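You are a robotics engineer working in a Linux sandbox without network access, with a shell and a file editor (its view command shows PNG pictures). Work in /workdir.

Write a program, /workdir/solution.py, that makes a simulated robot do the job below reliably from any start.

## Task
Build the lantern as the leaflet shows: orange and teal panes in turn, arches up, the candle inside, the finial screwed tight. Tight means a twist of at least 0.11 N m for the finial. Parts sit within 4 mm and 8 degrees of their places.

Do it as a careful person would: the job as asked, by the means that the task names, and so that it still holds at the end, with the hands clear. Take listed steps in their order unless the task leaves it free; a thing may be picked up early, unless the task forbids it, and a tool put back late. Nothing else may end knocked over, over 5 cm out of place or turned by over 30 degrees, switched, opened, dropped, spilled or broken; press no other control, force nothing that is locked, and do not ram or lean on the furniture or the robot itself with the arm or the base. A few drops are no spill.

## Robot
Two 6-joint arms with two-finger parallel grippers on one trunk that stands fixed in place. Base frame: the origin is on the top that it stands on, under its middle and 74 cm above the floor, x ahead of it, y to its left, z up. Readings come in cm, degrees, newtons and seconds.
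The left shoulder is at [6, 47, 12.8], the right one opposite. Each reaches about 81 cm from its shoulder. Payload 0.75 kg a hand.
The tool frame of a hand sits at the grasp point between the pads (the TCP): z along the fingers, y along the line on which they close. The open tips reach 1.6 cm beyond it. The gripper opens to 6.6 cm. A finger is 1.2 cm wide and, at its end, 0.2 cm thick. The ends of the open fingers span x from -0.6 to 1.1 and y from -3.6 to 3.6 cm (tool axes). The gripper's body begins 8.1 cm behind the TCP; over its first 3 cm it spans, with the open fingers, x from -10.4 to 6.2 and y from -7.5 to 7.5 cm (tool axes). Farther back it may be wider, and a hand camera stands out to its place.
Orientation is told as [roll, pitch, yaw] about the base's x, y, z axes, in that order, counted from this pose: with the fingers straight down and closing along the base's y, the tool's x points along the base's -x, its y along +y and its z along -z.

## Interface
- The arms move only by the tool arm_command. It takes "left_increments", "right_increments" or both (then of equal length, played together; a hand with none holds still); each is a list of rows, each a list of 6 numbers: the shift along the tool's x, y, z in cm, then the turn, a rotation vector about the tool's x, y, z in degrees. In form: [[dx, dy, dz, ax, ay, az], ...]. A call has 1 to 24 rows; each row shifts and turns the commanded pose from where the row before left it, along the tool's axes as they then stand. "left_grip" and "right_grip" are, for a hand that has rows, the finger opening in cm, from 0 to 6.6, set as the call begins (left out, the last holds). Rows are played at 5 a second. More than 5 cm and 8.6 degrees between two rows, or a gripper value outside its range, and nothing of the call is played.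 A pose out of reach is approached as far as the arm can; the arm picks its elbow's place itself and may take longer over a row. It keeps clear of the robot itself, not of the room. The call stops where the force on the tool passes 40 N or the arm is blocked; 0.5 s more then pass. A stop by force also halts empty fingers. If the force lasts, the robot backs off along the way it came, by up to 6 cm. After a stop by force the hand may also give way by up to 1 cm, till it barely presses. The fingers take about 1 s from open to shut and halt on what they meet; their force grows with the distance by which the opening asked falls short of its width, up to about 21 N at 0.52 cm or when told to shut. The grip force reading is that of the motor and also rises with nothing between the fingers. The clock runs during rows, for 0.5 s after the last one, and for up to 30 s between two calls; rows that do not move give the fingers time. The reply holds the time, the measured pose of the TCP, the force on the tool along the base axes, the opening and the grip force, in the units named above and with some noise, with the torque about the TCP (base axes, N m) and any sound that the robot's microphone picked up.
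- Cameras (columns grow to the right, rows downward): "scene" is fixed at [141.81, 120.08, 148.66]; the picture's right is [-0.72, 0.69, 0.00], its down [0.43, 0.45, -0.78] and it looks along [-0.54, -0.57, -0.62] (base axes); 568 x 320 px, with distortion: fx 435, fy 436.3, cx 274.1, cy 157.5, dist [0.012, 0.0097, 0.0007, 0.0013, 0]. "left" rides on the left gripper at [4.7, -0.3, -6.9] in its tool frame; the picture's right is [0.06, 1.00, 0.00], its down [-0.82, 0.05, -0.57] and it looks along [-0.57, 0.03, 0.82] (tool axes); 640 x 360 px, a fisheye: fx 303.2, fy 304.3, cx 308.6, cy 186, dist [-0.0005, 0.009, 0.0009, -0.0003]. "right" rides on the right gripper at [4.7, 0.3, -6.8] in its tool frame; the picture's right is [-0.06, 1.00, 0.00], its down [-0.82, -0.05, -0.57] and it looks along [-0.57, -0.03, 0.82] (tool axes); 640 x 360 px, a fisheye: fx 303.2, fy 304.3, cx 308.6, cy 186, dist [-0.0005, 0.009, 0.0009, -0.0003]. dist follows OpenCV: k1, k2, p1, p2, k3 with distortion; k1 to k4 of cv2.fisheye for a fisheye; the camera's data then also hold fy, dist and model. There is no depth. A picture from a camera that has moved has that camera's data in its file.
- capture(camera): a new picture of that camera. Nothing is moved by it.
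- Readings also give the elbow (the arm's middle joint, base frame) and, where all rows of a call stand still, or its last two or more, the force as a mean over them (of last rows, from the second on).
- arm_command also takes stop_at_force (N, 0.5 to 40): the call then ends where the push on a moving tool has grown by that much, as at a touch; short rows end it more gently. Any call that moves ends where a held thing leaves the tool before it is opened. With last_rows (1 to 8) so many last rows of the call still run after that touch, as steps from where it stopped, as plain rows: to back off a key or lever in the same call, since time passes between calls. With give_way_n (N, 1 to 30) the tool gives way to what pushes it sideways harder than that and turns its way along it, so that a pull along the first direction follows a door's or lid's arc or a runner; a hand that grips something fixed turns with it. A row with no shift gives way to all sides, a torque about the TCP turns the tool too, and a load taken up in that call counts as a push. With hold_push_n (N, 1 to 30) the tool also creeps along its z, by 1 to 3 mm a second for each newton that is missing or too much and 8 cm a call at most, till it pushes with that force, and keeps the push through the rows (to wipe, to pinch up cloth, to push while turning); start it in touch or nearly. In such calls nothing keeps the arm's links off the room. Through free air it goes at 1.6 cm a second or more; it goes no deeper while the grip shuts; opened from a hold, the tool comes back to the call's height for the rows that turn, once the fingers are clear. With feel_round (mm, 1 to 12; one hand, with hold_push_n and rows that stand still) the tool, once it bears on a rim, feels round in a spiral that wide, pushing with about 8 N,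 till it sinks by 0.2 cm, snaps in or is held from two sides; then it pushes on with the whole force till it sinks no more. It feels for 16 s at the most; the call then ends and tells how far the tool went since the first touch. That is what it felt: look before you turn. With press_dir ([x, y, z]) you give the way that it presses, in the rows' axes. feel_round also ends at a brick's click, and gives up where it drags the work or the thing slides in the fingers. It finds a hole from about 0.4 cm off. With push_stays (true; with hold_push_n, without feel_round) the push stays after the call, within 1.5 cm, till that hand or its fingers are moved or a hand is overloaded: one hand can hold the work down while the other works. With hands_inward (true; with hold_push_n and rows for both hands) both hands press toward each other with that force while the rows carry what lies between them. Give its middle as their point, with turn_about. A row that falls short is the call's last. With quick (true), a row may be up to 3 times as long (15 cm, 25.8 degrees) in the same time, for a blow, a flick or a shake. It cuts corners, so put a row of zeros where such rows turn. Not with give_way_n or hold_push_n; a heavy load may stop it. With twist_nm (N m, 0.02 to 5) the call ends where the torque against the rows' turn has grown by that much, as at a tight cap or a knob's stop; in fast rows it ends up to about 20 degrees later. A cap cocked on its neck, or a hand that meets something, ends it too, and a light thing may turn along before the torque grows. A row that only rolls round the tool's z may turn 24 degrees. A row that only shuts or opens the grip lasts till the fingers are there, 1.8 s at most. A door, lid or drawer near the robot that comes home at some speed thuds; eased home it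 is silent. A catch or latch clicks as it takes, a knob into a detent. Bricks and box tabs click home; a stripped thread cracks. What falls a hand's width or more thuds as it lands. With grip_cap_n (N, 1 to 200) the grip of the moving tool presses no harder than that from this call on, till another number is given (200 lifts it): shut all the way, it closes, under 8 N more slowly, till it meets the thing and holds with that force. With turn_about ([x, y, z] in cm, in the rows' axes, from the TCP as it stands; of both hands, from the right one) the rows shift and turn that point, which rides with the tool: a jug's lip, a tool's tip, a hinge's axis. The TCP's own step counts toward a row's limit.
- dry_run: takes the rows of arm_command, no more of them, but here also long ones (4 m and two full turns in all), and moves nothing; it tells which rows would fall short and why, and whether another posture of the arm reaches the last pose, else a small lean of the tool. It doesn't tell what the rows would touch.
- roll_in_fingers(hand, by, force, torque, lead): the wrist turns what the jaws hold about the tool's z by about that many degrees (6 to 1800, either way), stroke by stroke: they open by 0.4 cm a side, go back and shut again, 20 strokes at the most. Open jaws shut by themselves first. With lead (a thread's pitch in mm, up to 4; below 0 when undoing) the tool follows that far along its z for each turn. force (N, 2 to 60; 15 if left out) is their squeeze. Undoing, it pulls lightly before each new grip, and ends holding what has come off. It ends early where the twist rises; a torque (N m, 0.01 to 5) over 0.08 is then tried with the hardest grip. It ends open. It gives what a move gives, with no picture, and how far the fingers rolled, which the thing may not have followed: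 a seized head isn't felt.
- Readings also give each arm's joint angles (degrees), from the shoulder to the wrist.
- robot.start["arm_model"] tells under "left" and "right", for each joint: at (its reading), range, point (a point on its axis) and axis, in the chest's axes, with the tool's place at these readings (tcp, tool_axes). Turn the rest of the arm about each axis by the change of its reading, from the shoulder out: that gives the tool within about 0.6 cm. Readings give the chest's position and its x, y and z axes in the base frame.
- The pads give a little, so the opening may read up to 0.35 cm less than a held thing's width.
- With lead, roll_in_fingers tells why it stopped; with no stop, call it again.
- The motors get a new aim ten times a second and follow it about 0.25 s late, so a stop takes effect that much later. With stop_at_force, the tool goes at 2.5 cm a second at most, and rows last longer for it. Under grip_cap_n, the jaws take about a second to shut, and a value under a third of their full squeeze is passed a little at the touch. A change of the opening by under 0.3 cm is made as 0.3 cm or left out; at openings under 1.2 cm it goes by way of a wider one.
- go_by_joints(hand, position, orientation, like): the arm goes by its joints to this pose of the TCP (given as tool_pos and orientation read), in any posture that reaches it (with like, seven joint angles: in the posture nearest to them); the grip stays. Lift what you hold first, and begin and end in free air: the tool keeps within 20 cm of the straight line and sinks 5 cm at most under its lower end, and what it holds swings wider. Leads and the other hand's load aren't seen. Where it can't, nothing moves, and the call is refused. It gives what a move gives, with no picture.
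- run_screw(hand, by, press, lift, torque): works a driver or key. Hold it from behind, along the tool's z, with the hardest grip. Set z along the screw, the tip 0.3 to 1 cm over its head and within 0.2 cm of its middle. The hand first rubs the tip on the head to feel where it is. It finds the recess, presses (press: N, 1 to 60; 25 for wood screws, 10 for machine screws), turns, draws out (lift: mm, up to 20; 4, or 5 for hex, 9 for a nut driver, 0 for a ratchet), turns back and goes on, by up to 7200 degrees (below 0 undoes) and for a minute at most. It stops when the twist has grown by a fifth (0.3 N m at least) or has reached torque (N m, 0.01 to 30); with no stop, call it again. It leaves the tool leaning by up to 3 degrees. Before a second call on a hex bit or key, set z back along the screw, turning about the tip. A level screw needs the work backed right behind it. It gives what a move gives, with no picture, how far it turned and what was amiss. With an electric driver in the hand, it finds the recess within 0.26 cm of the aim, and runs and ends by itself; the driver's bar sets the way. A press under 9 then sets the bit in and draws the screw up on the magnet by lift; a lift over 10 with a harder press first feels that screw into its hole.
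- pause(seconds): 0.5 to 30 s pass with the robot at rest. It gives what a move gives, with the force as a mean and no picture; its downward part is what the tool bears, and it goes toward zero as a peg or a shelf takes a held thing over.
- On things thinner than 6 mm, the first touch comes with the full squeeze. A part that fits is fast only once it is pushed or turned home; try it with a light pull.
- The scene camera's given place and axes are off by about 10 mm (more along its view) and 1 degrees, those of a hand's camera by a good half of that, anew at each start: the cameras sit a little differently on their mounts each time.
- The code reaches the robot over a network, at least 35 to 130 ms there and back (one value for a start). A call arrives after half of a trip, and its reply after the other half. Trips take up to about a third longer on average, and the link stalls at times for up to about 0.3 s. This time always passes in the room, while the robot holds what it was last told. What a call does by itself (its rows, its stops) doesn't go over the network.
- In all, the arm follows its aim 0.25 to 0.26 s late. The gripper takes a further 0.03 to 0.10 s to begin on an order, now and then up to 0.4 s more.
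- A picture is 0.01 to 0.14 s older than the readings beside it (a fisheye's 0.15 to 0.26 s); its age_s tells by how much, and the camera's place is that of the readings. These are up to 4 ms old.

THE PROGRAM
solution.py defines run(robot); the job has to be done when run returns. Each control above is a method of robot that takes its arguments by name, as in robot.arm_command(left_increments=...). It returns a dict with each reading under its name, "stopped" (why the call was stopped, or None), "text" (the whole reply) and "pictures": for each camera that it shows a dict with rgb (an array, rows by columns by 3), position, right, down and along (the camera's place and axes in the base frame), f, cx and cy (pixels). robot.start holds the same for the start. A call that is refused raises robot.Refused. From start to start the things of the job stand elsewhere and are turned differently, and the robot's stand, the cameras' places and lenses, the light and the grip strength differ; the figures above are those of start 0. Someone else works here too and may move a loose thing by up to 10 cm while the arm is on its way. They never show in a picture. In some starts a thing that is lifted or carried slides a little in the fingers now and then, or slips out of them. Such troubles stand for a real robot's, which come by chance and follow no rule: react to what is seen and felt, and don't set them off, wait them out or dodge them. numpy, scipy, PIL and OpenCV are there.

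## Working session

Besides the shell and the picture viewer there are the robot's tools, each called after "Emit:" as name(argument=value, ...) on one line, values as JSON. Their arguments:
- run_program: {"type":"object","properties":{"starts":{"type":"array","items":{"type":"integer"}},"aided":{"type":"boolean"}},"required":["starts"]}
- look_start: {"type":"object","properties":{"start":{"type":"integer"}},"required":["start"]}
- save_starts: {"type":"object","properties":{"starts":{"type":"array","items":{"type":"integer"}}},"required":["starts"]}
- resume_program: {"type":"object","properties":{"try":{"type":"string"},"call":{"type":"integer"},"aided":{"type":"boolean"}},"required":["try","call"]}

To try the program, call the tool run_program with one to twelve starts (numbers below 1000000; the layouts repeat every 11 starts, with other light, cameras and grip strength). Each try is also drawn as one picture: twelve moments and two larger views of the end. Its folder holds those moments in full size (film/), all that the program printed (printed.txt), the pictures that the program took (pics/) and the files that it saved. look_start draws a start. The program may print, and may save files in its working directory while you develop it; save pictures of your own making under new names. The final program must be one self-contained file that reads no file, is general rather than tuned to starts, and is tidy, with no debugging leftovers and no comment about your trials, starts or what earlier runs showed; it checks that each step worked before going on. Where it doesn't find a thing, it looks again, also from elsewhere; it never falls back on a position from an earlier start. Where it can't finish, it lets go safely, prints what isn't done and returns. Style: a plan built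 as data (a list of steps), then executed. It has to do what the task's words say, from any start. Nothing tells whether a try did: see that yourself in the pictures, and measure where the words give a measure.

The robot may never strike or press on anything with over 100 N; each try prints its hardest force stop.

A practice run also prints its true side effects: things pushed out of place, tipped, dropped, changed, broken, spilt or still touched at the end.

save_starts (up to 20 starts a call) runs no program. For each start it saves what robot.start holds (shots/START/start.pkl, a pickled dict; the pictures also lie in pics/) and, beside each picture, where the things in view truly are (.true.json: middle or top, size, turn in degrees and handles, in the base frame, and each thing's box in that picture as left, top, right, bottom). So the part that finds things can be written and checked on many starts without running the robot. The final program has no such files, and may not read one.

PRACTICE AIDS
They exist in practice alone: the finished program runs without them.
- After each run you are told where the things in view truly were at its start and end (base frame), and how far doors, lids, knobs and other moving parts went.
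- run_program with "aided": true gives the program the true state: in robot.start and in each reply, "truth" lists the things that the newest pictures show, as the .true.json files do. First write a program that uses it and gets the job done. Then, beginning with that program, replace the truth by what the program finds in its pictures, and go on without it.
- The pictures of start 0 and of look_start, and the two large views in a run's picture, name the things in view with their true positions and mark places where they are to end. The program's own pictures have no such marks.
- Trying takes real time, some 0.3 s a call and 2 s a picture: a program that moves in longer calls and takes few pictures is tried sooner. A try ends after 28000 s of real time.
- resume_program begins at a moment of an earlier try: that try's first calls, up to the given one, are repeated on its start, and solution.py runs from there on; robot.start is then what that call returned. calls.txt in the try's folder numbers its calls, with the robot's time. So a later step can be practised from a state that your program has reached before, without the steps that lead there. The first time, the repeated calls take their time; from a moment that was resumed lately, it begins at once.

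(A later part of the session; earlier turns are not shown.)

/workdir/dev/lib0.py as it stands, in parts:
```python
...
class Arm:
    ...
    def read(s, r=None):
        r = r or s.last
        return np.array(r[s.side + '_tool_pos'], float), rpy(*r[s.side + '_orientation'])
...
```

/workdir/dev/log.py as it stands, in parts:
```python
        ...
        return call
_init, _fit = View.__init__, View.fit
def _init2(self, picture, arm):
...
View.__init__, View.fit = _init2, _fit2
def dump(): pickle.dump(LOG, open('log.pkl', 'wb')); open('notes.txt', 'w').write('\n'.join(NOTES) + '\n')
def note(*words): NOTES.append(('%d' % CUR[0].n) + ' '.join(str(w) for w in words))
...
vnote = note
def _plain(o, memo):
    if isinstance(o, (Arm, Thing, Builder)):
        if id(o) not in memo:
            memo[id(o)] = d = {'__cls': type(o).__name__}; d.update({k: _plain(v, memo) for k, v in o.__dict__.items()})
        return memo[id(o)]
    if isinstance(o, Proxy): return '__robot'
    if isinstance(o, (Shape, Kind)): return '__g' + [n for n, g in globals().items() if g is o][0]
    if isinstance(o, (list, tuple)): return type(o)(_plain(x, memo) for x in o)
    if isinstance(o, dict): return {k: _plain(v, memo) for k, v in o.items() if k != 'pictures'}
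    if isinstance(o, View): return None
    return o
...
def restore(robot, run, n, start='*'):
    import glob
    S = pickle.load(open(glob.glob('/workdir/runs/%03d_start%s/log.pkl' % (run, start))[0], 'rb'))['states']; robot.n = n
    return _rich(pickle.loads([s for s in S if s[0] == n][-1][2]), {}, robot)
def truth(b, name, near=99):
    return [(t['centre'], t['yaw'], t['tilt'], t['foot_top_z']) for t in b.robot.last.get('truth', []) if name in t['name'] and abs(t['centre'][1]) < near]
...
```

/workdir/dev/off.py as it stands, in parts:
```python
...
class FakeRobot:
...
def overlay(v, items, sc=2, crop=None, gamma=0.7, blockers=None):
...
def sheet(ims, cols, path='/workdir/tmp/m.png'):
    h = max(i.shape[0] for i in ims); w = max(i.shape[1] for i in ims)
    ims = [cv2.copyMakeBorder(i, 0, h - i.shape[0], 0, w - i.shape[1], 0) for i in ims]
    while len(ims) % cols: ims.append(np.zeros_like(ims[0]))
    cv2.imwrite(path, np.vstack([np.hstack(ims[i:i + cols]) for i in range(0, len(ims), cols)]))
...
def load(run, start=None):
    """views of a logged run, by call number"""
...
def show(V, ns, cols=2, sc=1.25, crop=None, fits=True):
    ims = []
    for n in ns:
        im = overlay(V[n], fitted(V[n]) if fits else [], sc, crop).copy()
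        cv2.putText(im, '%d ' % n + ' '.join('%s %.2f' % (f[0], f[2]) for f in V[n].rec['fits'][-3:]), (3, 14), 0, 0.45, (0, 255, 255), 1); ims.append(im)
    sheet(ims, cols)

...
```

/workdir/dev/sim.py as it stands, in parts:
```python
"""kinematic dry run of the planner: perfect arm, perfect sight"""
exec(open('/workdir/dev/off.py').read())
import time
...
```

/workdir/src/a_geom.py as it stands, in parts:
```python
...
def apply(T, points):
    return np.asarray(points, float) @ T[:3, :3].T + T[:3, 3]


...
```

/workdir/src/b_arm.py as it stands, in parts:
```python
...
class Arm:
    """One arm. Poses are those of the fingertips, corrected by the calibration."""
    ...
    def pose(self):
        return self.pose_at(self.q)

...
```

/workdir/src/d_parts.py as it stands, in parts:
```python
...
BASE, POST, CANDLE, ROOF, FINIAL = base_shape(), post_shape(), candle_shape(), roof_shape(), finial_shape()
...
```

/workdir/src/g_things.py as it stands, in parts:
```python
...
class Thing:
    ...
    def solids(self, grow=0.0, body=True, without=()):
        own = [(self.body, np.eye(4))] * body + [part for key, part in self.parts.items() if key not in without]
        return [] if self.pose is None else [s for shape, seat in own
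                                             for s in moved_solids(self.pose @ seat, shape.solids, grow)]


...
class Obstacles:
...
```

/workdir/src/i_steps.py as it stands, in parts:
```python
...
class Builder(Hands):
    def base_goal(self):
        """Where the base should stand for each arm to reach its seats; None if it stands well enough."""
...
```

```bash
cd /workdir && tail -18 runs/034_start220/calls.txt; echo; tail -8 runs/034_start224/calls.txt; echo; sed -n 55,70p runs/034_start227/calls.txt; sed -n '/set the base/,/post 1/p' runs/034_start227/notes.txt | cut -c1-150; ls -la --time-style=full-iso runs/034_start220 runs/034_start224 runs/034_start227 | cut -c24-; ls -la --time-style=full-iso runs/034_start220/pics | tail -3
```

```text
43 76.6 s capture
44 82.8 s arm_command
45 82.9 s capture
46 85.5 s arm_command
47 85.5 s capture
48 120.3 s arm_command
49 120.3 s capture
50 121.5 s arm_command
51 122.3 s arm_command
52 123.1 s arm_command
53 125.0 s arm_command
54 126.9 s arm_command
55 128.1 s arm_command
56 128.8 s arm_command
57 129.6 s arm_command
58 130.6 s arm_command
59 132.1 s arm_command
60 132.2 s capture

53 130.2 s arm_command
54 132.4 s arm_command
55 133.8 s arm_command
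56 135.1 s arm_command
57 136.0 s arm_command
58 137.0 s arm_command
59 138.7 s arm_command
60 138.8 s capture

55 130.6 s arm_command
56 131.8 s arm_command
57 132.7 s arm_command
58 133.8 s arm_command
59 135.3 s arm_command
60 135.4 s capture
61 144.6 s arm_command
62 144.9 s dry_run
63 150.4 s arm_command
64 155.8 s arm_command
65 157.8 s arm_command
66 157.9 s capture
67 158.9 s arm_command
68 160.5 s arm_command
69 161.3 s arm_command
70 163.0 s arm_command
47-- set the base
47  goal [-1.  -1.5  0. ] 0 0.6 8.3
50  sight base 0.91 234 [ 0.02 -0.06  0.03  0.09 -0.2   0.15]
53  base grip 4.76
57  slid 2 [-0.35  0.8   0.08 -0.37 -0.31 -1.05]
60  sight base 0.87 228 [-0.3   0.15 -0.    0.2  -0.3  -5.14]
60  goal [-0.5 -0.5  0. ] 0 0.1 0.9
== state 60 set the base t=135
60-- the candle
61  grasp 2.7 5 255
66  sight candle 0.75 75 [-0.05 -0.23 -0.26 -0.36 -0.02  0.  ]
70  width 3.64 [ 0.08  0.07  0.05 -0.04  0.33  0.17]
74  held 0.71 73 [ 0.01  0.08 -0.09  0.13  0.37  0.1 ]
74  sight base 0.86 141 [ 0.07  0.02  0.01 -0.32  0.23 -0.27]
74  hover [ 0.26  0.06  2.48  0.47 -0.39  0.16]
75  settled [ 0.01 -0.04  1.84 -0.04 -0.07 -0.1 ]
76  sink 0.87 [-0.02 -0.02  0.86  0.08 -0.08 -0.09] 
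77  sink 0.0 [-0.01 -0.1   0.02 -0.24 -0.09 -0.18] 
81  sight base 0.83 303 [-0.01  0.    0.03 -0.28  0.07  0.12]
81  check 0.77 77 [-0.01 -0.01  0.12 -0.06  0.06  0.  ]
== state 81 the candle t=184
81-- post 1


nt    4096 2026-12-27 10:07:00.501015728 +0000 .
nt    4096 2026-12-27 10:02:24.957028102 +0000 ..
nt    1224 1970-01-01 00:00:00.000000000 +0000 calls.txt
nt    4096 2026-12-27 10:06:59.745015762 +0000 film
nt 1333285 1970-01-01 00:00:00.000000000 +0000 film.png
nt    4096 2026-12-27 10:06:48.562725207 +0000 pics
nt       0 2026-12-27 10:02:05.317012252 +0000 printed.txt
nt   81524 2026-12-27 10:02:04.850248398 +0000 solution.py



nt    4096 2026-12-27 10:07:24.749014639 +0000 .
nt    4096 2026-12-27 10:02:24.957028102 +0000 ..
nt    1225 1970-01-01 00:00:00.000000000 +0000 calls.txt
nt    4096 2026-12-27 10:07:24.169014665 +0000 film
nt 1281120 1970-01-01 00:00:00.000000000 +0000 film.png
nt    4096 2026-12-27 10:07:14.697362473 +0000 pics
nt       0 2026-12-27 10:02:15.456455097 +0000 printed.txt
nt   81524 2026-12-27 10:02:15.002875851 +0000 solution.py



nt    4096 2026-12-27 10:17:38.768987064 +0000 .
nt    4096 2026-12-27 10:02:24.957028102 +0000 ..
nt   12521 1970-01-01 00:00:00.000000000 +0000 calls.txt
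nt    4096 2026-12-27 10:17:38.712987066 +0000 film
nt 1278599 1970-01-01 00:00:00.000000000 +0000 film.png
nt 2728162 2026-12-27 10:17:25.740987649 +0000 log.pkl
nt   17462 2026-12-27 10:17:25.745802935 +0000 notes.txt
nt   12288 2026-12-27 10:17:24.120908484 +0000 pics
nt       5 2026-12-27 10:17:25.708987650 +0000 printed.txt
nt   81524 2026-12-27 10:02:17.132235465 +0000 solution.py
-rw-r--r-- 1 agent agent 271245 1970-01-01 00:00:00.000000000 +0000 061_right.png
-rw-r--r-- 1 agent agent    267 1970-01-01 00:00:00.000000000 +0000 073_right.json
-rw-r--r-- 1 agent agent 274849 1970-01-01 00:00:00.000000000 +0000 073_right.png
```

```bash
cd /workdir && free -m; cat /sys/fs/cgroup/memory.max /sys/fs/cgroup/memory.events /sys/fs/cgroup/memory.peak 2>/dev/null; nproc; cat > tmp/t1.py <<'E'
exec(open('/workdir/dev/off.py').read())
import tracemalloc,time
exec(open('/workdir/dev/log.py').read().split('def dump')[0].split('_init, _fit')[0])
src=open('/workdir/dev/log.py').read(); exec(src[src.index('def _plain'):src.index('def truth')])
L,V=load(34,227); b=restore(FakeRobot(L['start']),34,47,227)
o=Obstacles(b.solids(b.base)); print(o.planes.shape)
tracemalloc.start(); t=time.time(); b.base_goal(); print(time.time()-t, tracemalloc.get_traced_memory()[1]/1e6)
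E
python tmp/t1.py
```

```text
               total        used        free      shared  buff/cache   available
Mem:            3984         361        3551          13         293        3622
Swap:              0           0           0
2
(422, 4)
  goal [-1.  -1.5  0. ] 0 0.6 8.3
1.6409258842468262 199.557229
```

```bash
cd /workdir && sed -n '/-- post 3/,$p' runs/034_start225/notes.txt | cut -c1-150 | head -90
```

```text
152-- post 3
152  grasp 0.5 5 315
155  sight post block 0.69 286 [-0.11 -0.08 -0.01 -0.13  0.21 -0.26]
155  part 0.62 95 [ 0.01 -0.01 -0.03 -0.03  0.01  0.58]
158  width 1.7 [ 0.    0.01  0.14 -0.01 -0.01 -0.01]
161  held 0.61 84 [ 0.05  0.01 -0.1  -0.04 -0.29 -0.39]
161  sight base 0.67 256 [-0.04  0.09 -0.09  0.39 -0.02 -0.46]
161  hover [0.13 0.23 2.64 0.26 0.05 0.88]
162  settled [-0.04 -0.01  2.14 -0.19  0.13  0.07]
163  sink 1.1 [-0.01  0.08  1.34 -0.    0.04  0.05] 
164  sink 0.0 [ 0.03  0.03  0.29 -0.01  0.04  0.13] 
165  sink 0.0 [ 0.11 -0.08  0.22 -0.43 -0.23  0.14] 
169  sight base 0.69 395 [-0.02 -0.02  0.12 -0.3   0.16  0.51]
169  check 0.75 104 [-0.05  0.04 -0.1   0.24  0.34 -0.83]
== state 169 post 3 t=307
169-- post 4
169  grasp 0.5 5 240
172  sight post block 0.75 217 [ 0.13  0.04 -0.15 -0.05 -0.3   0.27]
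172  part 0.81 134 [-0.02 -0.01 -0.03  0.04  0.09  0.46]
176  width 1.7 [ 0.01  0.04 -0.03 -0.09  0.02 -0.01]
179  held 0.79 119 [ 0.    0.05 -0.04  0.2   0.35  0.64]
179  sight base 0.7 227 [-0.03  0.02  0.04 -0.39  0.51 -0.02]
179  hover [ 0.12 -0.02  3.18  0.93 -0.29 -0.37]
184  settled [ 0.01  0.07  1.76  0.34 -0.19 -0.06]
185  sink 1.1 [-0.06 -0.1   1.28 -0.14  0.12 -0.01] 
186  sink 0.0 [ 0.01 -0.09  0.23 -0.25  0.15  0.04] 
190  sight base 0.7 492 [ 0.05  0.03 -0.09  0.55 -0.56  0.29]
190  check 0.8 121 [-0.09 -0.08 -0.24 -0.11  0.32 -1.21]
== state 190 post 4 t=336
190-- post 5
190  grasp 6.7 20 315
193  sight post block 0.88 291 [-0.17 -0.12  0.13 -0.19  0.18 -0.11]
193  part 0.9 111 [-0.08 -0.09 -0.   -0.43  0.38  0.52]
197  width 1.7 [-0.05  0.04  0.04  0.08 -0.12 -0.11]
200  held 0.86 64 [ 0.09  0.01 -0.07 -0.05  1.44  0.21]
200  sight base 0.7 302 [-0.08 -0.06  0.04 -0.08  0.01  0.01]
200  hover [-0.06  0.32  2.9   1.39  0.87 -0.09]
203  settled [-0.01 -0.04  1.86  0.05 -0.03 -0.05]
204  sink 1.1 [-0.29 -0.16  1.71 -0.38  0.71  0.51] 
205  sink 1.1 [-0.54 -0.18  1.66 -0.73  1.03  0.66] 
207  held 0.87 65 [ 0.1  -0.03 -0.05 -0.29  0.63  0.85]
207  sight base 0.7 311 [-0.02  0.03  0.03  0.06  0.02 -0.07]
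207  hover [-0.02  0.24  2.94  0.74  0.24 -0.72]
210  settled [ 0.    0.02  2.   -0.03 -0.11 -0.11]
211  sink 1.1 [-0.26 -0.05  1.69 -0.24  0.51  0.34] 
212  sink 1.1 [-0.48 -0.09  1.68 -0.66  0.82  0.55] 
214  held 0.85 63 [ 0.08  0.    0.    0.09  0.43 -0.05]
214  sight base 0.7 318 [-0.02 -0.05  0.   -0.09  0.1   0.02]
214  hover [-0.03  0.14  2.99  0.42 -0.06  0.46]
219  settled [ 0.17  0.14  2.16  0.13 -0.16  0.07]
220  sink 1.1 [-0.5  -0.15  1.85 -0.59  1.03  0.53] 
221  sink 1.1 [-0.65 -0.16  1.82 -0.66  1.28  0.41] 
223  held 0.8 60 [-0.08 -0.    0.05 -0.58 -0.41  2.54]
223  sight base 0.72 336 [ 0.02  0.03  0.    0.02 -0.07 -0.03]
223  hover [-0.08 -0.13  3.05 -0.43  0.12 -2.82]
228  settled [-0.12  0.03  2.04 -0.03 -0.01 -0.03]
229  sink 1.1 [-0.32 -0.1   1.64 -0.4   0.73  0.41] 
230  sink 1.1 [-0.43 -0.21  1.63 -0.83  0.83  0.53] 
232  held 0.86 64 [ 0.09  0.03 -0.02 -0.7   0.6   0.17]
232  sight base 0.72 327 [-0.01  0.   -0.02 -0.    0.09 -0.04]
232  hover [ 0.06  0.2   2.93  0.89  0.03 -0.17]
236  settled [-0.01 -0.12  2.08 -0.2  -0.03 -0.09]
237  sink 1.1 [-0.06 -0.2   1.12 -0.26  0.13  0.09] 
238  sink 0.0 [-0.11 -0.21  0.12 -0.35  0.2  -0.05] 
242  sight base 0.65 361 [-0.01  0.04 -0.01  0.09 -0.01  0.02]
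242  check 0.15 17 [ 0.   -0.01 -1.2   0.14  0.06 -0.97]
== state 242 post 5 t=396
242-- post 6
242  grasp 6.3 20 270
245  sight post block 0.89 131 [ 0.15  0.16 -0.09  0.27 -0.17 -0.15]
245  part 0.78 50 [-0.   -0.    0.   -0.01 -0.   -0.3 ]
248  width 1.68 [-0.07 -0.01  0.06 -0.1  -0.4   0.13]
250  held 0.73 96 [ 0.13  0.   -0.04 -0.06  2.44  0.02]
250  sight base 0.5 185 [ 0.13 -0.03 -0.09 -0.38 -0.02 -0.55]
260  find base [(0.61, [17.6, 3.6])]
260  locate base 0.61 [17.5   3.46]
263  held 0.57 77 [ 0.05  0.03  0.19 -0.05  3.05 -0.71]
263  sight base 0.51 211 [ 0.14 -0.06  0.05 -0.29  0.26  0.16]
273  find base [(0.6, [17.6, 3.6])]
273  locate base 0.6 [17.48  3.54]
276  held 0.56 76 [ 0.07 -0.01  0.08  0.05  2.26  0.09]
276  sight base 0.49 210 [ 0.07 -0.18  0.07 -0.   -0.25 -0.27]
286  find base [(0.61, [17.6, 3.6])]
286  locate base 0.61 [17.54  3.5 ]
286Traceback (most recent call last):
  File "solution.py", line 1646, in run
    try: main(robot)
         ~~~~^^^^^^^
  File "solution.py", line 1650, in main
    b = Builder(robot); go_on(b, 0)
```

View /workdir/runs/034_start225/film.png

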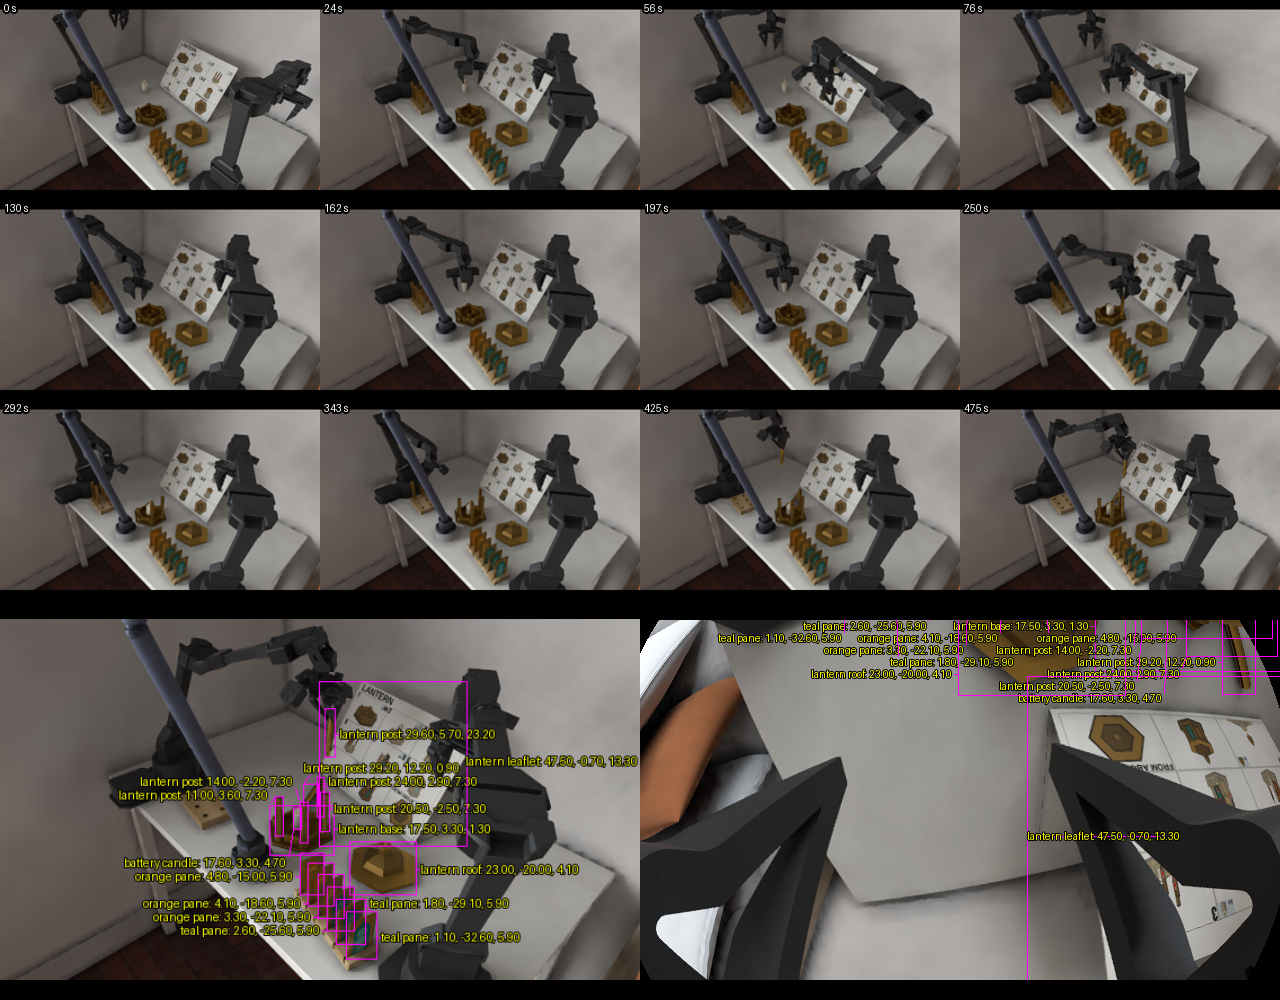

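```bash
cd /workdir && cat > tmp/t2.py <<'E'
exec(open('/workdir/dev/off.py').read())
L,V=load(34,225)
print(V.recs[200]['truth'][0].keys())
for n in (179,200,207,214,223,232,242):
    r=V.recs[n]; v=V[n]
    tp=[t for t in r['truth'] if 'post' in t['name'] and t['centre'][2]>8]
    tb=[t for t in r['truth'] if 'base' in t['name']]
    print(n,[ {k:t[k] for k in t if k not in('name','box','size')} for t in tp],[(t['centre'],t['yaw']) for t in tb])
ims=[]
for n in (179,200,207,232):
    v=V[n]; k=V.ns.index(n); held=V.recs[V.ns[k+1]]['load'] or v.rec['load']
    ims.append(overlay(v,[(POST,v.hand@v.rec['load'][1])],1.25,None)); 
sheet(ims,2)
E
python tmp/t2.py
```

```text
dict_keys(['name', 'centre', 'size', 'yaw', 'tilt', 'foot_top_z'])
179 [{'centre': [11.1, 3.8, 10.6], 'yaw': 56.0, 'tilt': 0, 'foot_top_z': [4.3, 17.0]}] [([17.5, 3.3, 1.3], -123.0)]
200 [{'centre': [21.1, 8.9, 10.1], 'yaw': 56.0, 'tilt': 1, 'foot_top_z': [3.7, 16.4]}] [([17.5, 3.3, 1.3], -123.0)]
207 [{'centre': [21.4, 9.0, 10.1], 'yaw': 56.0, 'tilt': 4, 'foot_top_z': [3.7, 16.5]}] [([17.5, 3.3, 1.3], -123.0)]
214 [{'centre': [21.6, 9.0, 10.2], 'yaw': 57.0, 'tilt': 6, 'foot_top_z': [3.8, 16.6]}] [([17.5, 3.3, 1.3], -123.0)]
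223 [{'centre': [21.9, 8.8, 10.3], 'yaw': 54.0, 'tilt': 7, 'foot_top_z': [3.8, 16.7]}] [([17.5, 3.3, 1.3], -123.0)]
232 [{'centre': [22.0, 9.0, 10.2], 'yaw': 57.0, 'tilt': 9, 'foot_top_z': [3.7, 16.6]}] [([17.5, 3.3, 1.3], -123.0)]
242 [] [([17.5, 3.3, 1.3], -123.0)]
```

View /workdir/tmp/m.png

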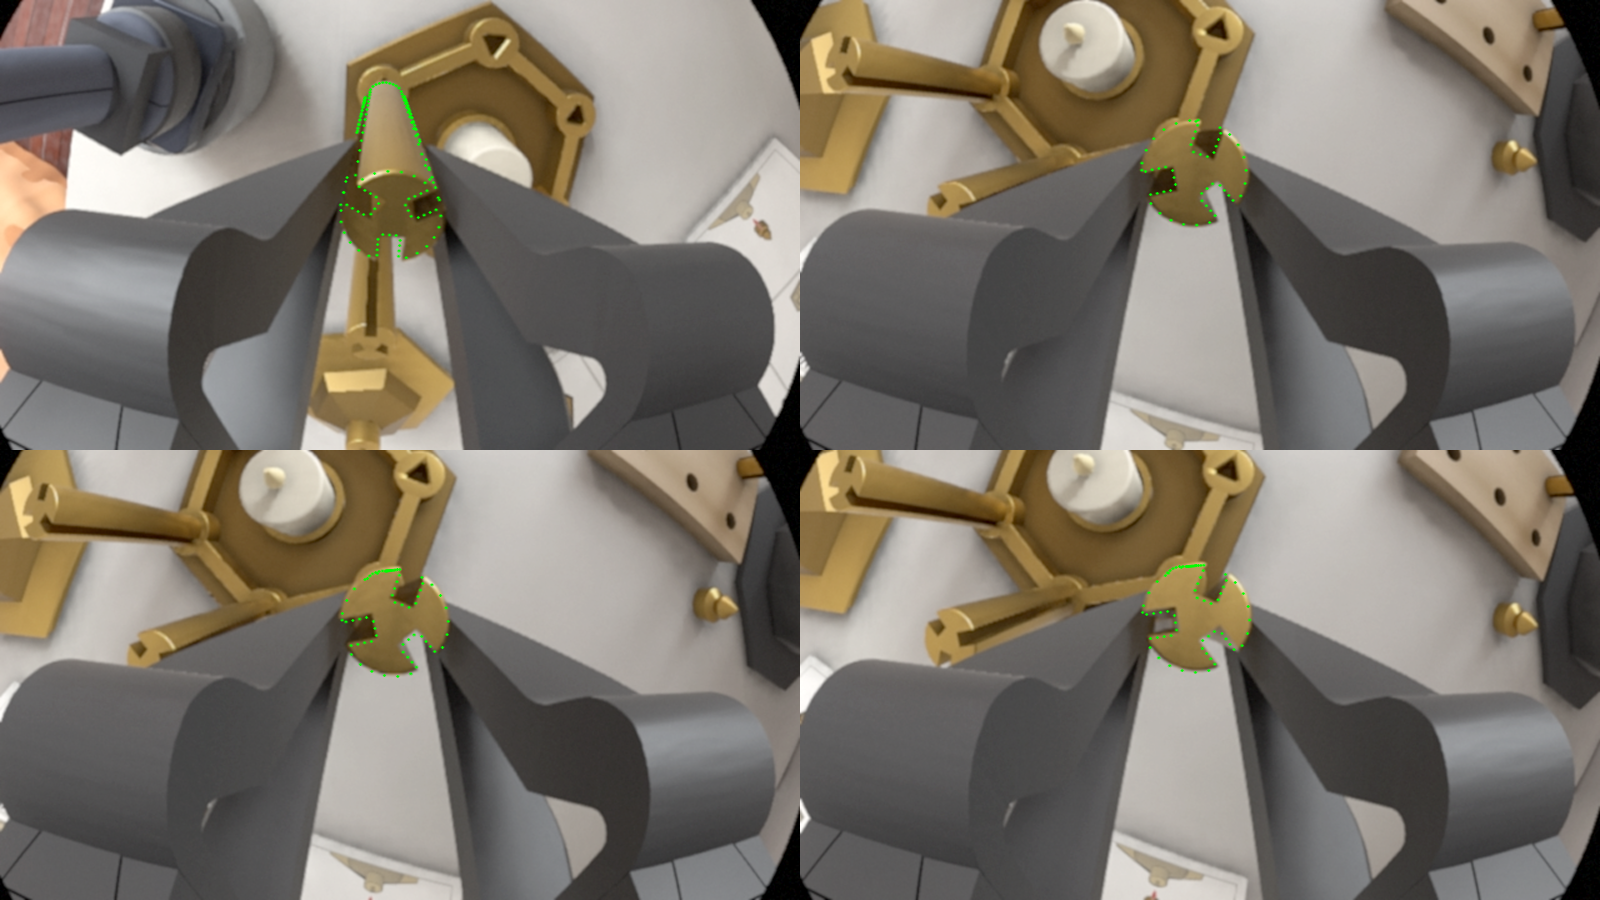

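```bash
cd /workdir && grep -n -- '-- \|check\|grasp\|STOP' runs/034_start229/notes.txt | cut -c1-110 | sed -n 3,50p; sed -n '/-- orange pane 1/,/-- orange pane 3/p' runs/034_start229/notes.txt | cut -c1-150 | head -60
```

```text
32:59-- the candle
33:59  grasp 0.0 0 75
43:76  check 0.75 75 [0.01 0.02 0.18 0.13 0.18 0.  ]
45:76-- post 1
46:76  grasp 2.7 5 225
57:98  check 0.76 126 [-0.03  0.02 -0.07  0.18 -0.   -0.82]
59:98-- post 2
60:98  grasp 1.8 -5 150
71:121  check 0.75 103 [ 0.   -0.04 -0.29 -0.58 -0.52  0.04]
73:121-- post 3
74:121  grasp 0.0 0 180
85:143  check 0.68 95 [0.03 0.   0.3  0.03 0.38 0.26]
87:143-- post 4
88:143  grasp 0.4 5 225
106:172  check 0.79 131 [-0.02  0.01  0.04 -0.01  0.1  -0.8 ]
108:172-- post 5
109:172  grasp 0.5 5 225
121:195  check 0.35 57 [-0.12 -0.01  1.01  0.27  0.34  0.77]
123:195-- post 6
124:195  grasp 0.0 0 165
135:216  check 0.81 125 [ 0.06 -0.02  0.19 -0.03  0.15 -0.39]
137:216-- orange pane 1
138:217  grasp 16.8 20 0
167:246  check 0.66 25 [-0.    0.05  1.22  0.7   0.06 -1.23]
169:246-- orange pane 2
170:246  grasp 3.0 0 180
190:272  check 0.53 31 [ 0.01  0.01  1.34 -0.26  0.34 -0.87]
192:272-- orange pane 3
193:272  grasp 6.7 -10 180
216-- orange pane 1
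217  grasp 16.8 20 0
221  sight pane rack 0.77 319 [-0.02  0.04  0.07  0.83 -0.15  0.22]
221  part 0.89 85 [ 0.02  0.05 -0.    0.34  0.04  0.27]
224  width 0.19 [ 0.05 -0.04 -0.09 -0.05  0.24 -0.1 ]
227  pane [22.27  0.11 -0.02  0.  ] [20.5   0.03 -0.12  2.52] [24.09  0.08 -0.28  1.8 ]
227  held 0.81 71 [-0.02  0.01  0.28 -0.05 -1.8   0.03]
227  sight base 0.57 470 [-0.13  0.06  0.05 -0.18  0.34 -0.  ]
227  hover [ 0.53  0.03 12.17  0.38 -2.    0.02]
228  settled [ 0.01  0.05 11.44  0.3  -0.38 -0.11]
229  sink 10.4 [ 0.01 -0.02 10.76 -0.14  0.05 -0.18] 
230  sink 10.4 [-0.02 -0.07 10.75 -0.71 -0.28 -0.15] 
231  pane [26.5   0.01  0.   -0.08] [26.05  0.01  0.    0.  ] [22.46  0.   -0.02  0.36]
231  held 0.76 67 [ 0.01 -0.    0.   -0.46  0.07 -0.06]
231  corners [-0.24 -0.26]
233  pane [30.66  0.   -0.02 -0.08] [30.38 -0.01 -0.02  0.12] [26.81  0.    0.   -0.24]
233  held 0.75 66 [-0.01 -0.    0.02  0.16  0.07 -0.02]
233  sight base 0.58 466 [ 0.    0.04  0.02  0.13 -0.05 -0.03]
233  hover [-0.09 -0.01 12.24 -0.13  0.21  0.22]
234  settled [-0.    0.01 11.19  0.17  0.39  0.13]
235  sink 10.4 [ 0.09  0.06 10.17  0.44  0.38  0.1 ] 
236  pane [23.24 -0.01  0.    0.08] [22.81 -0.01  0.    0.  ] [19.19  0.    0.02 -0.36]
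236  held 0.68 60 [-0.01 -0.   -0.    0.39 -0.07  0.01]
236  corners [-0.84 -0.81]
237  sink 7.8 [ 0.08  0.19  7.55  0.36  0.2  -0.17] 
238  sink 5.2 [ 0.1   0.03  5.28 -0.04  0.13 -0.13] 
239  sink 2.6 [ 0.28  0.07  2.82 -0.01 -0.29 -0.22] 
240  sink 0.0 [ 0.42 -0.33  1.51 -1.36 -0.87  0.4 ] 
241  sink 0.0 [ 0.57 -0.38  1.47 -1.84 -1.44  0.65] 
246  sight base 0.63 516 [ 0.08 -0.03 -0.02  0.07  0.03  0.14]
246  check 0.66 25 [-0.    0.05  1.22  0.7   0.06 -1.23]
== state 246 orange pane 1 t=394
246-- orange pane 2
246  grasp 3.0 0 180
249  sight pane rack 0.7 438 [-0.14 -0.21  0.01 -0.79 -0.06  0.2 ]
249  part 0.74 84 [ 0.01 -0.09 -0.   -0.57  0.02  0.48]
252  width 0.19 [-0.07 -0.11 -0.11  0.19 -0.29  0.23]
254  pane [48.71 -0.06  0.02  0.  ] [47.18 -0.01  0.08 -1.32] [46.45 -0.04  0.05 -1.08]
254  held 0.69 86 [-0.06 -0.   -0.02 -0.01  0.   -0.04]
254  sight base 0.66 579 [-0.08  0.01 -0.    0.22 -0.09 -0.33]
254  hover [-0.01  0.08 12.3  -0.21 -0.05  0.37]
259  settled [ 0.   -0.02 11.16 -0.03 -0.3  -0.04]
260  sink 10.4 [-0.02 -0.03 10.52 -0.03 -0.19  0.11] 
261  pane [55.87 -0.05  0.    0.  ] [55.81 -0.01  0.02 -0.48] [52.28  0.04  0.05 -1.08]
261  held 0.72 89 [-0.05  0.    0.    0.01  0.    0.1 ]
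261  corners [-0.47 -0.49]
262  sink 7.8 [ 0.05 -0.05  7.81 -0.04 -0.28  0.08] 
263  sink 5.2 [ 0.07 -0.18  4.98 -0.24 -0.17  0.15] 
264  sink 2.6 [-0.11 -0.09  3.04 -0.1   0.53  0.1 ] 
265  sink 2.6 [-0.09 -0.1   2.43 -0.19  0.65  0.11] 
266  sink 0.0 [-0.51 -0.17  1.6  -0.23  2.05  0.23] 
267  sink 0.0 [-0.71 -0.22  1.56 -0.31  2.66  0.34] 
272  sight base 0.56 494 [ 0.12 -0.01 -0.07 -0.13  0.06 -0.29]
272  check 0.53 31 [ 0.01  0.01  1.34 -0.26  0.34 -0.87]
== state 272 orange pane 2 t=426
272-- orange pane 3
```

```bash
cd /workdir && sed -n '/-- post 5/,/-- post 6/p' runs/034_start229/notes.txt | cut -c1-150; cat > tmp/t2.py <<'E'
exec(open('/workdir/dev/off.py').read())
L,V=load(34,229)
ns=[n for n in V.ns if 172<=n<=216]
for n in ns:
    r=V.recs[n]
    print(n,[ (t['centre'],t['yaw'],t['tilt']) for t in r['truth'] if 'post' in t['name'] and abs(t['centre'][1])<14])
show(V,ns[1:5],2,1.1)
E
python tmp/t2.py
```

```text
172-- post 5
172  grasp 0.5 5 225
175  sight post block 0.7 254 [-0.02  0.07  0.02  0.01  0.04  0.06]
175  part 0.68 103 [-0.14 -0.13 -0.03 -0.5   0.6   0.38]
180  width 1.68 [ 0.03  0.08  0.02 -0.18 -0.   -0.04]
183  held 0.53 79 [-0.02  0.02  0.12 -0.07  2.2   1.69]
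183  sight base 0.81 369 [ 0.02  0.15 -0.05  0.14  0.09 -0.12]
183  hover [-0.03  0.18  4.24  0.83 -0.1  -1.51]
188  settled [-0.12  0.01  2.36 -0.17  0.4   0.04]
189  sink 1.1 [-0.12 -0.03  1.34 -0.22  0.31 -0.  ] 
190  sink 0.0 [-0.11 -0.06  0.26 -0.36  0.3  -0.04] 
191  sink 0.0 [-0.14 -0.03 -0.33 -0.1   0.16 -0.19] 
195  sight base 0.63 488 [-0.05 -0.    0.02 -0.16  0.16  0.23]
195  check 0.35 57 [-0.12 -0.01  1.01  0.27  0.34  0.77]
== state 195 post 5 t=315
195-- post 6
172 [([11.0, 4.3, 7.3], -87.0, 0), ([22.2, 4.9, 7.3], -87.0, 0), ([16.4, 7.8, 7.3], -26.0, 0), ([22.6, -1.6, 7.3], -147.0, 0)]
175 [([11.0, 4.3, 7.3], -87.0, 0), ([22.2, 4.9, 7.3], -87.0, 0), ([16.4, 7.8, 7.3], -26.0, 0), ([22.6, -1.6, 7.3], -147.0, 0)]
183 [([11.0, 4.3, 7.3], -87.0, 0), ([22.2, 4.9, 7.3], -87.0, 0), ([16.4, 7.8, 7.3], -26.0, 0), ([11.3, -2.5, 8.9], -141.0, 3), ([22.6, -1.6, 7.3], -147.0, 0)]
195 [([11.0, 4.3, 7.3], -87.0, 0), ([22.2, 4.9, 7.3], -87.0, 0), ([16.4, 7.8, 7.3], -27.0, 0), ([14.5, 2.8, 3.5], 140.0, 90), ([22.6, -1.6, 7.3], -147.0, 0)]
198 [([11.0, 4.3, 7.3], -87.0, 0), ([22.2, 4.9, 7.3], -87.0, 0), ([16.4, 7.8, 7.3], -27.0, 0), ([14.5, 2.8, 3.5], 140.0, 90), ([22.6, -1.6, 7.3], -147.0, 0)]
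206 [([11.0, 4.3, 7.3], -87.0, 0), ([22.2, 4.9, 7.3], -87.0, 0), ([16.4, 7.8, 7.3], -27.0, 0), ([17.0, -5.2, 10.0], -86.0, 1), ([14.5, 2.8, 3.5], 140.0, 90), ([22.6, -1.6, 7.3], -147.0, 0)]
216 [([11.0, 4.3, 7.3], -87.0, 0), ([22.2, 4.9, 7.3], -87.0, 0), ([16.4, 7.8, 7.3], -27.0, 0), ([17.1, -5.2, 7.3], -87.0, 0), ([14.5, 2.8, 3.5], 140.0, 90), ([22.6, -1.6, 7.3], -147.0, 0)]
```

View /workdir/tmp/m.png

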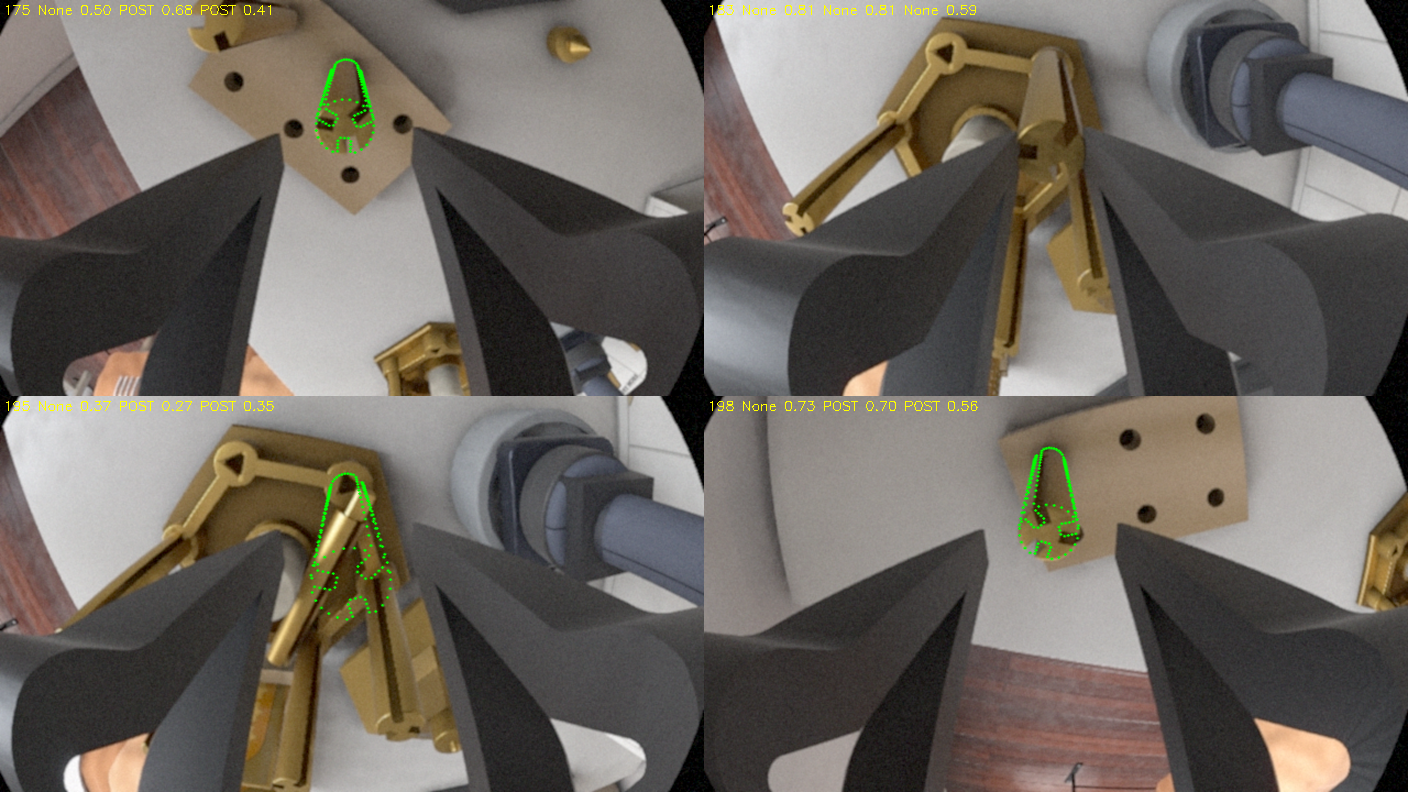

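```bash
cd /workdir && grep -c STOPPED runs/03[0-4]_*/notes.txt | grep -v ':0'; grep -h STOPPED runs/03[0-4]_*/notes.txt | cut -c1-140 | sed 's/^[0-9]*//' | sort | uniq -c; cat > tmp/t3.py <<'E'
exec(open('/workdir/dev/off.py').read())
KH={'candle':('candle',3.9),'post':('post',6.35),'pane':(' pane',5.4),'roof':('roof',4.05),'finial':('finial',1.9)}
for f in sorted(glob.glob('/workdir/runs/03[014]_*/log.pkl')):
    L=pickle.load(open(f,'rb')); rb=FakeRobot(L['start']); out=[]; last=None
    for r in L['views']:
        if not r.get('load') or not r['truth']: last=None; continue
        name,held=r['load']
        if last==name: continue
        last=name
        a=Arm(rb,r['side']); a.q,a.errors=r['q'],r['errors']
        c=apply(a.pose@held,[0,0,KH[name][1]])
        T=[t for t in r['truth'] if KH[name][0] in t['name']]
        if not T: continue
        t=min(T,key=lambda t:np.linalg.norm(np.array(t['centre'])-c)); d=np.array(t['centre'])-c
        out.append('%s%+.1f%s'%(name[:2],d[2],'/t%d'%t['tilt'] if t['tilt']>2 else ''))
    print(f.split('/')[3],' '.join(out))
E
python tmp/t3.py
```

```text
runs/031_start202/notes.txt:1
runs/031_start209/notes.txt:1
runs/031_start214/notes.txt:3
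runs/031_start216/notes.txt:1
runs/034_start227/notes.txt:2
runs/034_start228/notes.txt:1
      2   STOPPED stopped in row 1 (left hand): the held thing left the tool; the commanded pose is now the measured one
      1   STOPPED stopped in row 11 (right hand): the torque grew by the amount asked; the commanded pose is now the measured one
      1   STOPPED stopped in row 12 (left hand): the held thing left the tool; the commanded pose is now the measured one
      1   STOPPED stopped in row 12 (right hand): the torque grew by the amount asked; the commanded pose is now the measured one
      1   STOPPED stopped in row 14 (right hand): the held thing left the tool; the commanded pose is now the measured one
      1   STOPPED stopped in row 15 (left hand): the held thing left the tool; the commanded pose is now the measured one
      1   STOPPED stopped in row 19 (right hand): the torque grew by the amount asked; the commanded pose is now the measured one
      1   STOPPED stopped in row 5 (right hand): the torque grew by the amount asked; the commanded pose is now the measured one
030_start202 
030_start209 
031_start202 ca-0.1 po-0.2 po-0.1 po-0.1 po-0.1 po-0.0 po-0.0 pa+0.0 pa-0.0 pa-0.1 pa-0.1 pa-0.1 pa-0.0 ro+0.1 fi-0.3
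031_start209 ca-0.1 po+0.1 po-0.0 po+0.0 po-0.1 po+0.1 po+0.1 pa-0.2 pa-0.1 pa-0.0 pa-0.1 pa+0.2 pa+0.1 ro+0.1 fi-0.4
031_start214 ca-0.1 po-0.1 po-0.1 po-0.1 po+0.0 po-0.1 po-0.1 pa-0.1 pa+0.0 pa+0.0 pa+0.0 pa+0.1 pa+0.2 ro+0.1 fi-0.4
031_start216 ca-0.2 po-0.1 po-0.0 po-0.0 po+0.1 po-0.1 po+0.0 pa-0.0 pa-0.1 pa-0.0 pa-0.1 pa-0.0 pa+0.1 ro+0.1 fi-0.3
034_start221 ca+0.1 po+0.1 po-0.0 po+0.1 po-0.1 po-0.0 po+0.1 pa-0.1 pa+0.0 pa-0.0 pa+0.0 pa+0.0 pa+0.2
034_start222 ca-0.2 po-0.0 po-0.1 po+0.0 po-0.1 po-0.0 po+0.0 pa-0.1 pa-0.0
034_start223 ca-0.0 po+0.0 po-0.0 po-0.1 po-0.0 po-0.1 po+0.1
034_start225 ca-0.2 po-0.1 po-0.0 po-0.2 po+0.0 po-0.1 po-0.0
034_start226 ca-0.0 po+0.1 po-0.0 po+0.0 po-0.0 po+0.0 po+0.1 pa-0.0 pa-0.1
034_start227 ca+0.2 po-0.1 po+0.0 po-0.2 po+0.1 po-0.1 po-0.0 pa-0.1 pa-0.1 pa-0.0 pa-0.1 pa-0.1 pa+0.1 ro+0.1 fi-0.1
034_start228 ca-0.2 po-0.0 po-0.3 po+0.1 po-0.1 po-0.3 po+0.1 pa+0.1 pa+0.0 pa-0.3 pa-0.4 pa+0.2 pa-0.6 ro+0.1 fi-0.0
034_start229 ca+0.2 po+0.1 po+0.1 po+0.0 po+0.1 po-2.8/t3 po-0.0 pa-0.2 pa-0.0 pa-0.1
034_start230 ca-0.1 po+0.0 po-0.0 po-0.1 po-0.1 po-0.1 po+0.1 pa-0.1 pa-0.1
```

```bash
cd /workdir && grep -B6 -A3 'left the tool' runs/031_*/notes.txt runs/034_*/notes.txt | cut -c10-150; sed -n '/-- teal pane 3/,$p' runs/034_start221/notes.txt | cut -c1-130 | head -60
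```

```text
start202/notes.txt-359  sink 0.4 [ 0.03 -0.04  0.85 -0.67 -1.46  0.06] 
start202/notes.txt-360  sink 0.0 [-0.01 -0.05  0.85 -0.47 -1.11  0.01] 
start202/notes.txt-361  sink 0.0 [ 0.02 -0.06  0.74 -0.77 -1.5  -0.08] 
start202/notes.txt-362  held 0.87 58 [-0.01 -0.01 -0.05 -0.02  1.02  0.05]
start202/notes.txt-362  sight base 0.9 145 [-0.02 -0.   -0.04  0.24 -0.06  1.09]
start202/notes.txt-362  on stud [-0.06  0.03  0.83 -0.42 -0.8  -1.21]
start202/notes.txt:363  STOPPED stopped in row 12 (left hand): the held thing left the tool; the commanded pose is now the measured one
start202/notes.txt-373  stroke 0 0.0
start202/notes.txt-373Traceback (most recent call last):
start202/notes.txt-  File "solution.py", line 1545, in run

start209/notes.txt-409  sink 0.4 [ 0.15  0.04  0.78  0.7  -1.26 -0.02] 
start209/notes.txt-410  sink 0.0 [ 0.07 -0.01  0.77  0.6  -1.03 -0.02] 
start209/notes.txt-411  sink 0.0 [ 0.13  0.02  0.73  0.9  -1.55 -0.03] 
start209/notes.txt-412  held 0.82 54 [-0.    0.   -0.02 -0.13  1.14 -0.01]
start209/notes.txt-412  sight base 0.92 149 [ 0.08  0.02 -0.08 -0.1   0.22 -0.16]
start209/notes.txt-412  on stud [-0.05 -0.05  0.83  0.3  -0.87  0.15]
start209/notes.txt:413  STOPPED stopped in row 14 (right hand): the held thing left the tool; the commanded pose is now the measured one
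start209/notes.txt-414  rises 0 -28.1 [-0.22, 0.25, 0.13] None
start209/notes.txt-415    -26.2 [0.11, -0.07, 0.03]
start209/notes.txt-416    -25.3 [-0.17, 0.0, -0.03]

start214/notes.txt-== state 455 the roof t=707
start214/notes.txt-455-- the finial
start214/notes.txt-455  grasp inf [0, 15]
start214/notes.txt-455  grasp 0.5 [5, 345]
start214/notes.txt-458  sight finial 0.8 56 [ 0.1  -0.15  0.19 -0.1  -0.43 -0.  ]
start214/notes.txt-463  width 1.06 [-0.1  -0.08 -2.39  0.51 -0.82  0.2 ]
start214/notes.txt:464  STOPPED stopped in row 1 (left hand): the held thing left the tool; the commanded pose is now the measured one
start214/notes.txt-466  grasp 0.5 [5, 345]
start214/notes.txt-468  sight finial 0.75 54 [-0.05 -0.13  0.03  0.02 -0.04 -0.  ]
start214/notes.txt-473  width 1.19 [-0.    0.06 -2.27  0.27 -0.21 -0.19]
start214/notes.txt:474  STOPPED stopped in row 1 (left hand): the held thing left the tool; the commanded pose is now the measured one
start214/notes.txt-476  grasp 0.5 [5, 345]
start214/notes.txt-478  sight finial 0.79 57 [-0.19 -0.42  0.03  0.05  0.1  -0.  ]
start214/notes.txt-484  width 1.67 [ 0.19 -0.1  -1.63 -0.22  0.3   0.13]

start214/notes.txt-515  sink 0.4 [ 0.02 -0.02  0.79 -0.17 -1.35  0.07] 
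start214/notes.txt-516  sink 0.0 [-0.01 -0.01  0.83 -0.11 -1.1   0.07] 
start214/notes.txt-517  sink 0.0 [ 0.04 -0.03  0.8  -0.32 -1.83  0.06] 
start214/notes.txt-518  held 0.78 54 [-0.01  0.   -0.01  0.02  1.26 -0.01]
start214/notes.txt-518  sight base 0.79 112 [ 0.   -0.09  0.   -0.06  0.03  0.  ]
start214/notes.txt-518  on stud [-0.05  0.    0.8   0.05 -0.57  0.07]
start214/notes.txt:519  STOPPED stopped in row 15 (left hand): the held thing left the tool; the commanded pose is now the measured one
start214/notes.txt-521  rises 0 -67.4 [0.02, -0.04, 0.16] None
start214/notes.txt-522    -69.0 [-0.34, -0.24, 0.16]
start214/notes.txt-523    -69.7 [0.12, 0.06, 0.11]
316-- teal pane 3
316  grasp 2.3 5 0
319  sight pane rack 0.77 209 [ 0.02  0.07 -0.14  0.01 -1.01  0.3 ]
319  part 0.81 92 [-0.02  0.04 -0.    0.09 -0.04  0.89]
322  width 0.19 [ 0.08  0.01  0.06  0.28  0.14 -0.12]
324  pane [19.16 -0.05  0.05 -0.08] [20.35  0.   -0.02 -5.4 ] [26.48 -0.08  0.43 -2.4 ]
324  held 0.55 70 [-0.04 -0.01 -0.43  0.29  2.4  -0.67]
324  sight base 0.56 453 [-0.04 -0.11  0.02 -0.1   0.49 -0.05]
324  hover [-0.15  0.05 12.33 -0.29  1.1   0.78]
328  settled [-0.03 -0.02 11.12  0.06 -0.23 -0.02]
329  sink 10.4 [-0.   -0.03 10.98 -0.44  0.14  0.14] 
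330  sink 10.4 [-0.28 -0.05 10.81 -1.01  0.87  0.07] 
331  pane [32.31  0.    0.04  0.  ] [36.4   0.01  0.    3.6 ] [32.84  0.04  0.02  3.24]
331  held 0.68 86 [ 0.01  0.03  0.   -0.69 -3.6   0.01]
331  corners [-0.03 -0.31]
333  pane [34.48  0.01  0.02  0.  ] [34.09  0.01  0.    0.  ] [30.55  0.04  0.02 -0.36]
333  held 0.75 98 [ 0.01 -0.04 -0.02  0.63 -0.   -0.28]
333  sight base 0.57 433 [-0.02  0.08 -0.01  0.27  0.22 -0.19]
333  hover [ 0.07 -0.01 11.81 -0.27 -0.4   0.47]
336  settled [-0.02 -0.03 11.26 -0.04 -0.21 -0.11]
337  sink 10.4 [-0.08 -0.04 11.02 -0.62  0.35 -0.07] 
338  sink 10.4 [-0.3  -0.12 10.69 -0.79  0.85 -0.24] 
339  pane [34.61 -0.01  0.    0.  ] [35.36  0.    0.    5.4 ] [31.69  0.08  0.05  4.32]
339  held 0.59 77 [-0.   -0.01 -0.   -0.09 -5.4  -0.19]
339  corners [-0.03 -0.49]
341  pane [34.9   0.02  0.02  0.08] [34.86  0.    0.    2.28] [31.3   0.    0.    2.28]
341  held 0.7 92 [ 0.03  0.02 -0.01 -0.28 -0.07  0.12]
341  sight base 0.59 444 [ 0.03  0.03  0.01  0.04 -0.33 -0.03]
341  hover [-0.01  0.   12.1   0.89  0.08 -0.19]
345  settled [ 0.14 -0.05 11.19  0.1  -0.02  0.17]
346  sink 10.4 [-0.   -0.04 10.93 -0.17  0.18  0.27] 
347  sink 10.4 [-0.03 -0.08 10.92 -1.05  0.76 -0.01] 
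348  pane [32.82  0.02  0.02  0.08] [32.96  0.    0.    2.28] [29.43  0.08  0.08  0.96]
348  held 0.75 78 [-0.    0.04 -0.   -0.46 -2.28  0.79]
348  corners [ 0.01 -0.15]
350  pane [31.02  0.01  0.02 -0.08] [30.81  0.    0.1   8.64] [28.19  0.15  0.22  5.04]
350  held 0.68 72 [ 0.02  0.02 -0.01 -0.14  0.07  0.16]
350  sight base 0.64 450 [ 0.04  0.01  0.02  0.   -0.14 -0.05]
350  hover [ 0.02  0.31 12.72  0.11  0.19 -0.09]
355  settled [-0.04  0.07 11.28  0.05  0.08 -0.  ]
356  sink 10.4 [ 0.06  0.02 10.25  0.43 -0.17  0.16] 
357  pane [29.86  0.01  0.02 -0.08] [30.49  0.    0.12  9.48] [28.13  0.19  0.25  5.04]
357  held 0.74 81 [ 0.03  0.01 -0.12 -0.08 -9.48  0.13]
357  corners [ 0.   -0.95]
359  pane [20.4   0.02  0.05  0.08] [ 23.94   0.02  -0.12 -10.8 ] [21.72 -0.19 -0.4  -6.36]
359  held 0.66 89 [-0.03 -0.01  0.12  0.11 10.8  -0.17]
359  sight base 0.7 377 [-0.06 -0.04  0.    0.11  0.41 -0.35]
359  hover [-1.41  0.07 12.42 -0.61 10.83  0.34]
364  settled [ 0.05  0.05 11.43  0.14 -0.17 -0.03]
365  sink 10.4 [-0.15 -0.14 10.95 -0.68  0.53  0.04] 
366  sink 10.4 [-0.26 -0.18 10.75 -0.94  0.7  -0.1 ] 
367  pane [26.13 -0.01 -0.05 -0.08] [30.68  0.01  0.05  8.76] [27.35  0.15  0.15  5.64]
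367  held 0.8 87 [ 0.02  0.01 -0.05 -0.16 -8.76  0.11]
367  corners [ 0.31 -0.49]
369  pane [25.    0.01  0.02  0.  ] [31.42  0.01 -0.08 -5.04] [28.27 -0.08 -0.18 -3.12]
369  held 0.86 93 [-0.02 -0.01  0.07  0.1   5.04 -0.04]
369  sight base 0.69 412 [-0.03  0.04 -0.04  0.02  0.04  0.14]
369  hover [-0.66 -0.15 11.98  0.24  4.81 -0.23]
372  settled [ 0.08  0.13 11.19 -0.01 -0.13  0.1 ]
373  sink 10.4 [-0.1  -0.02 10.97 -0.55  0.56  0.05] 
```

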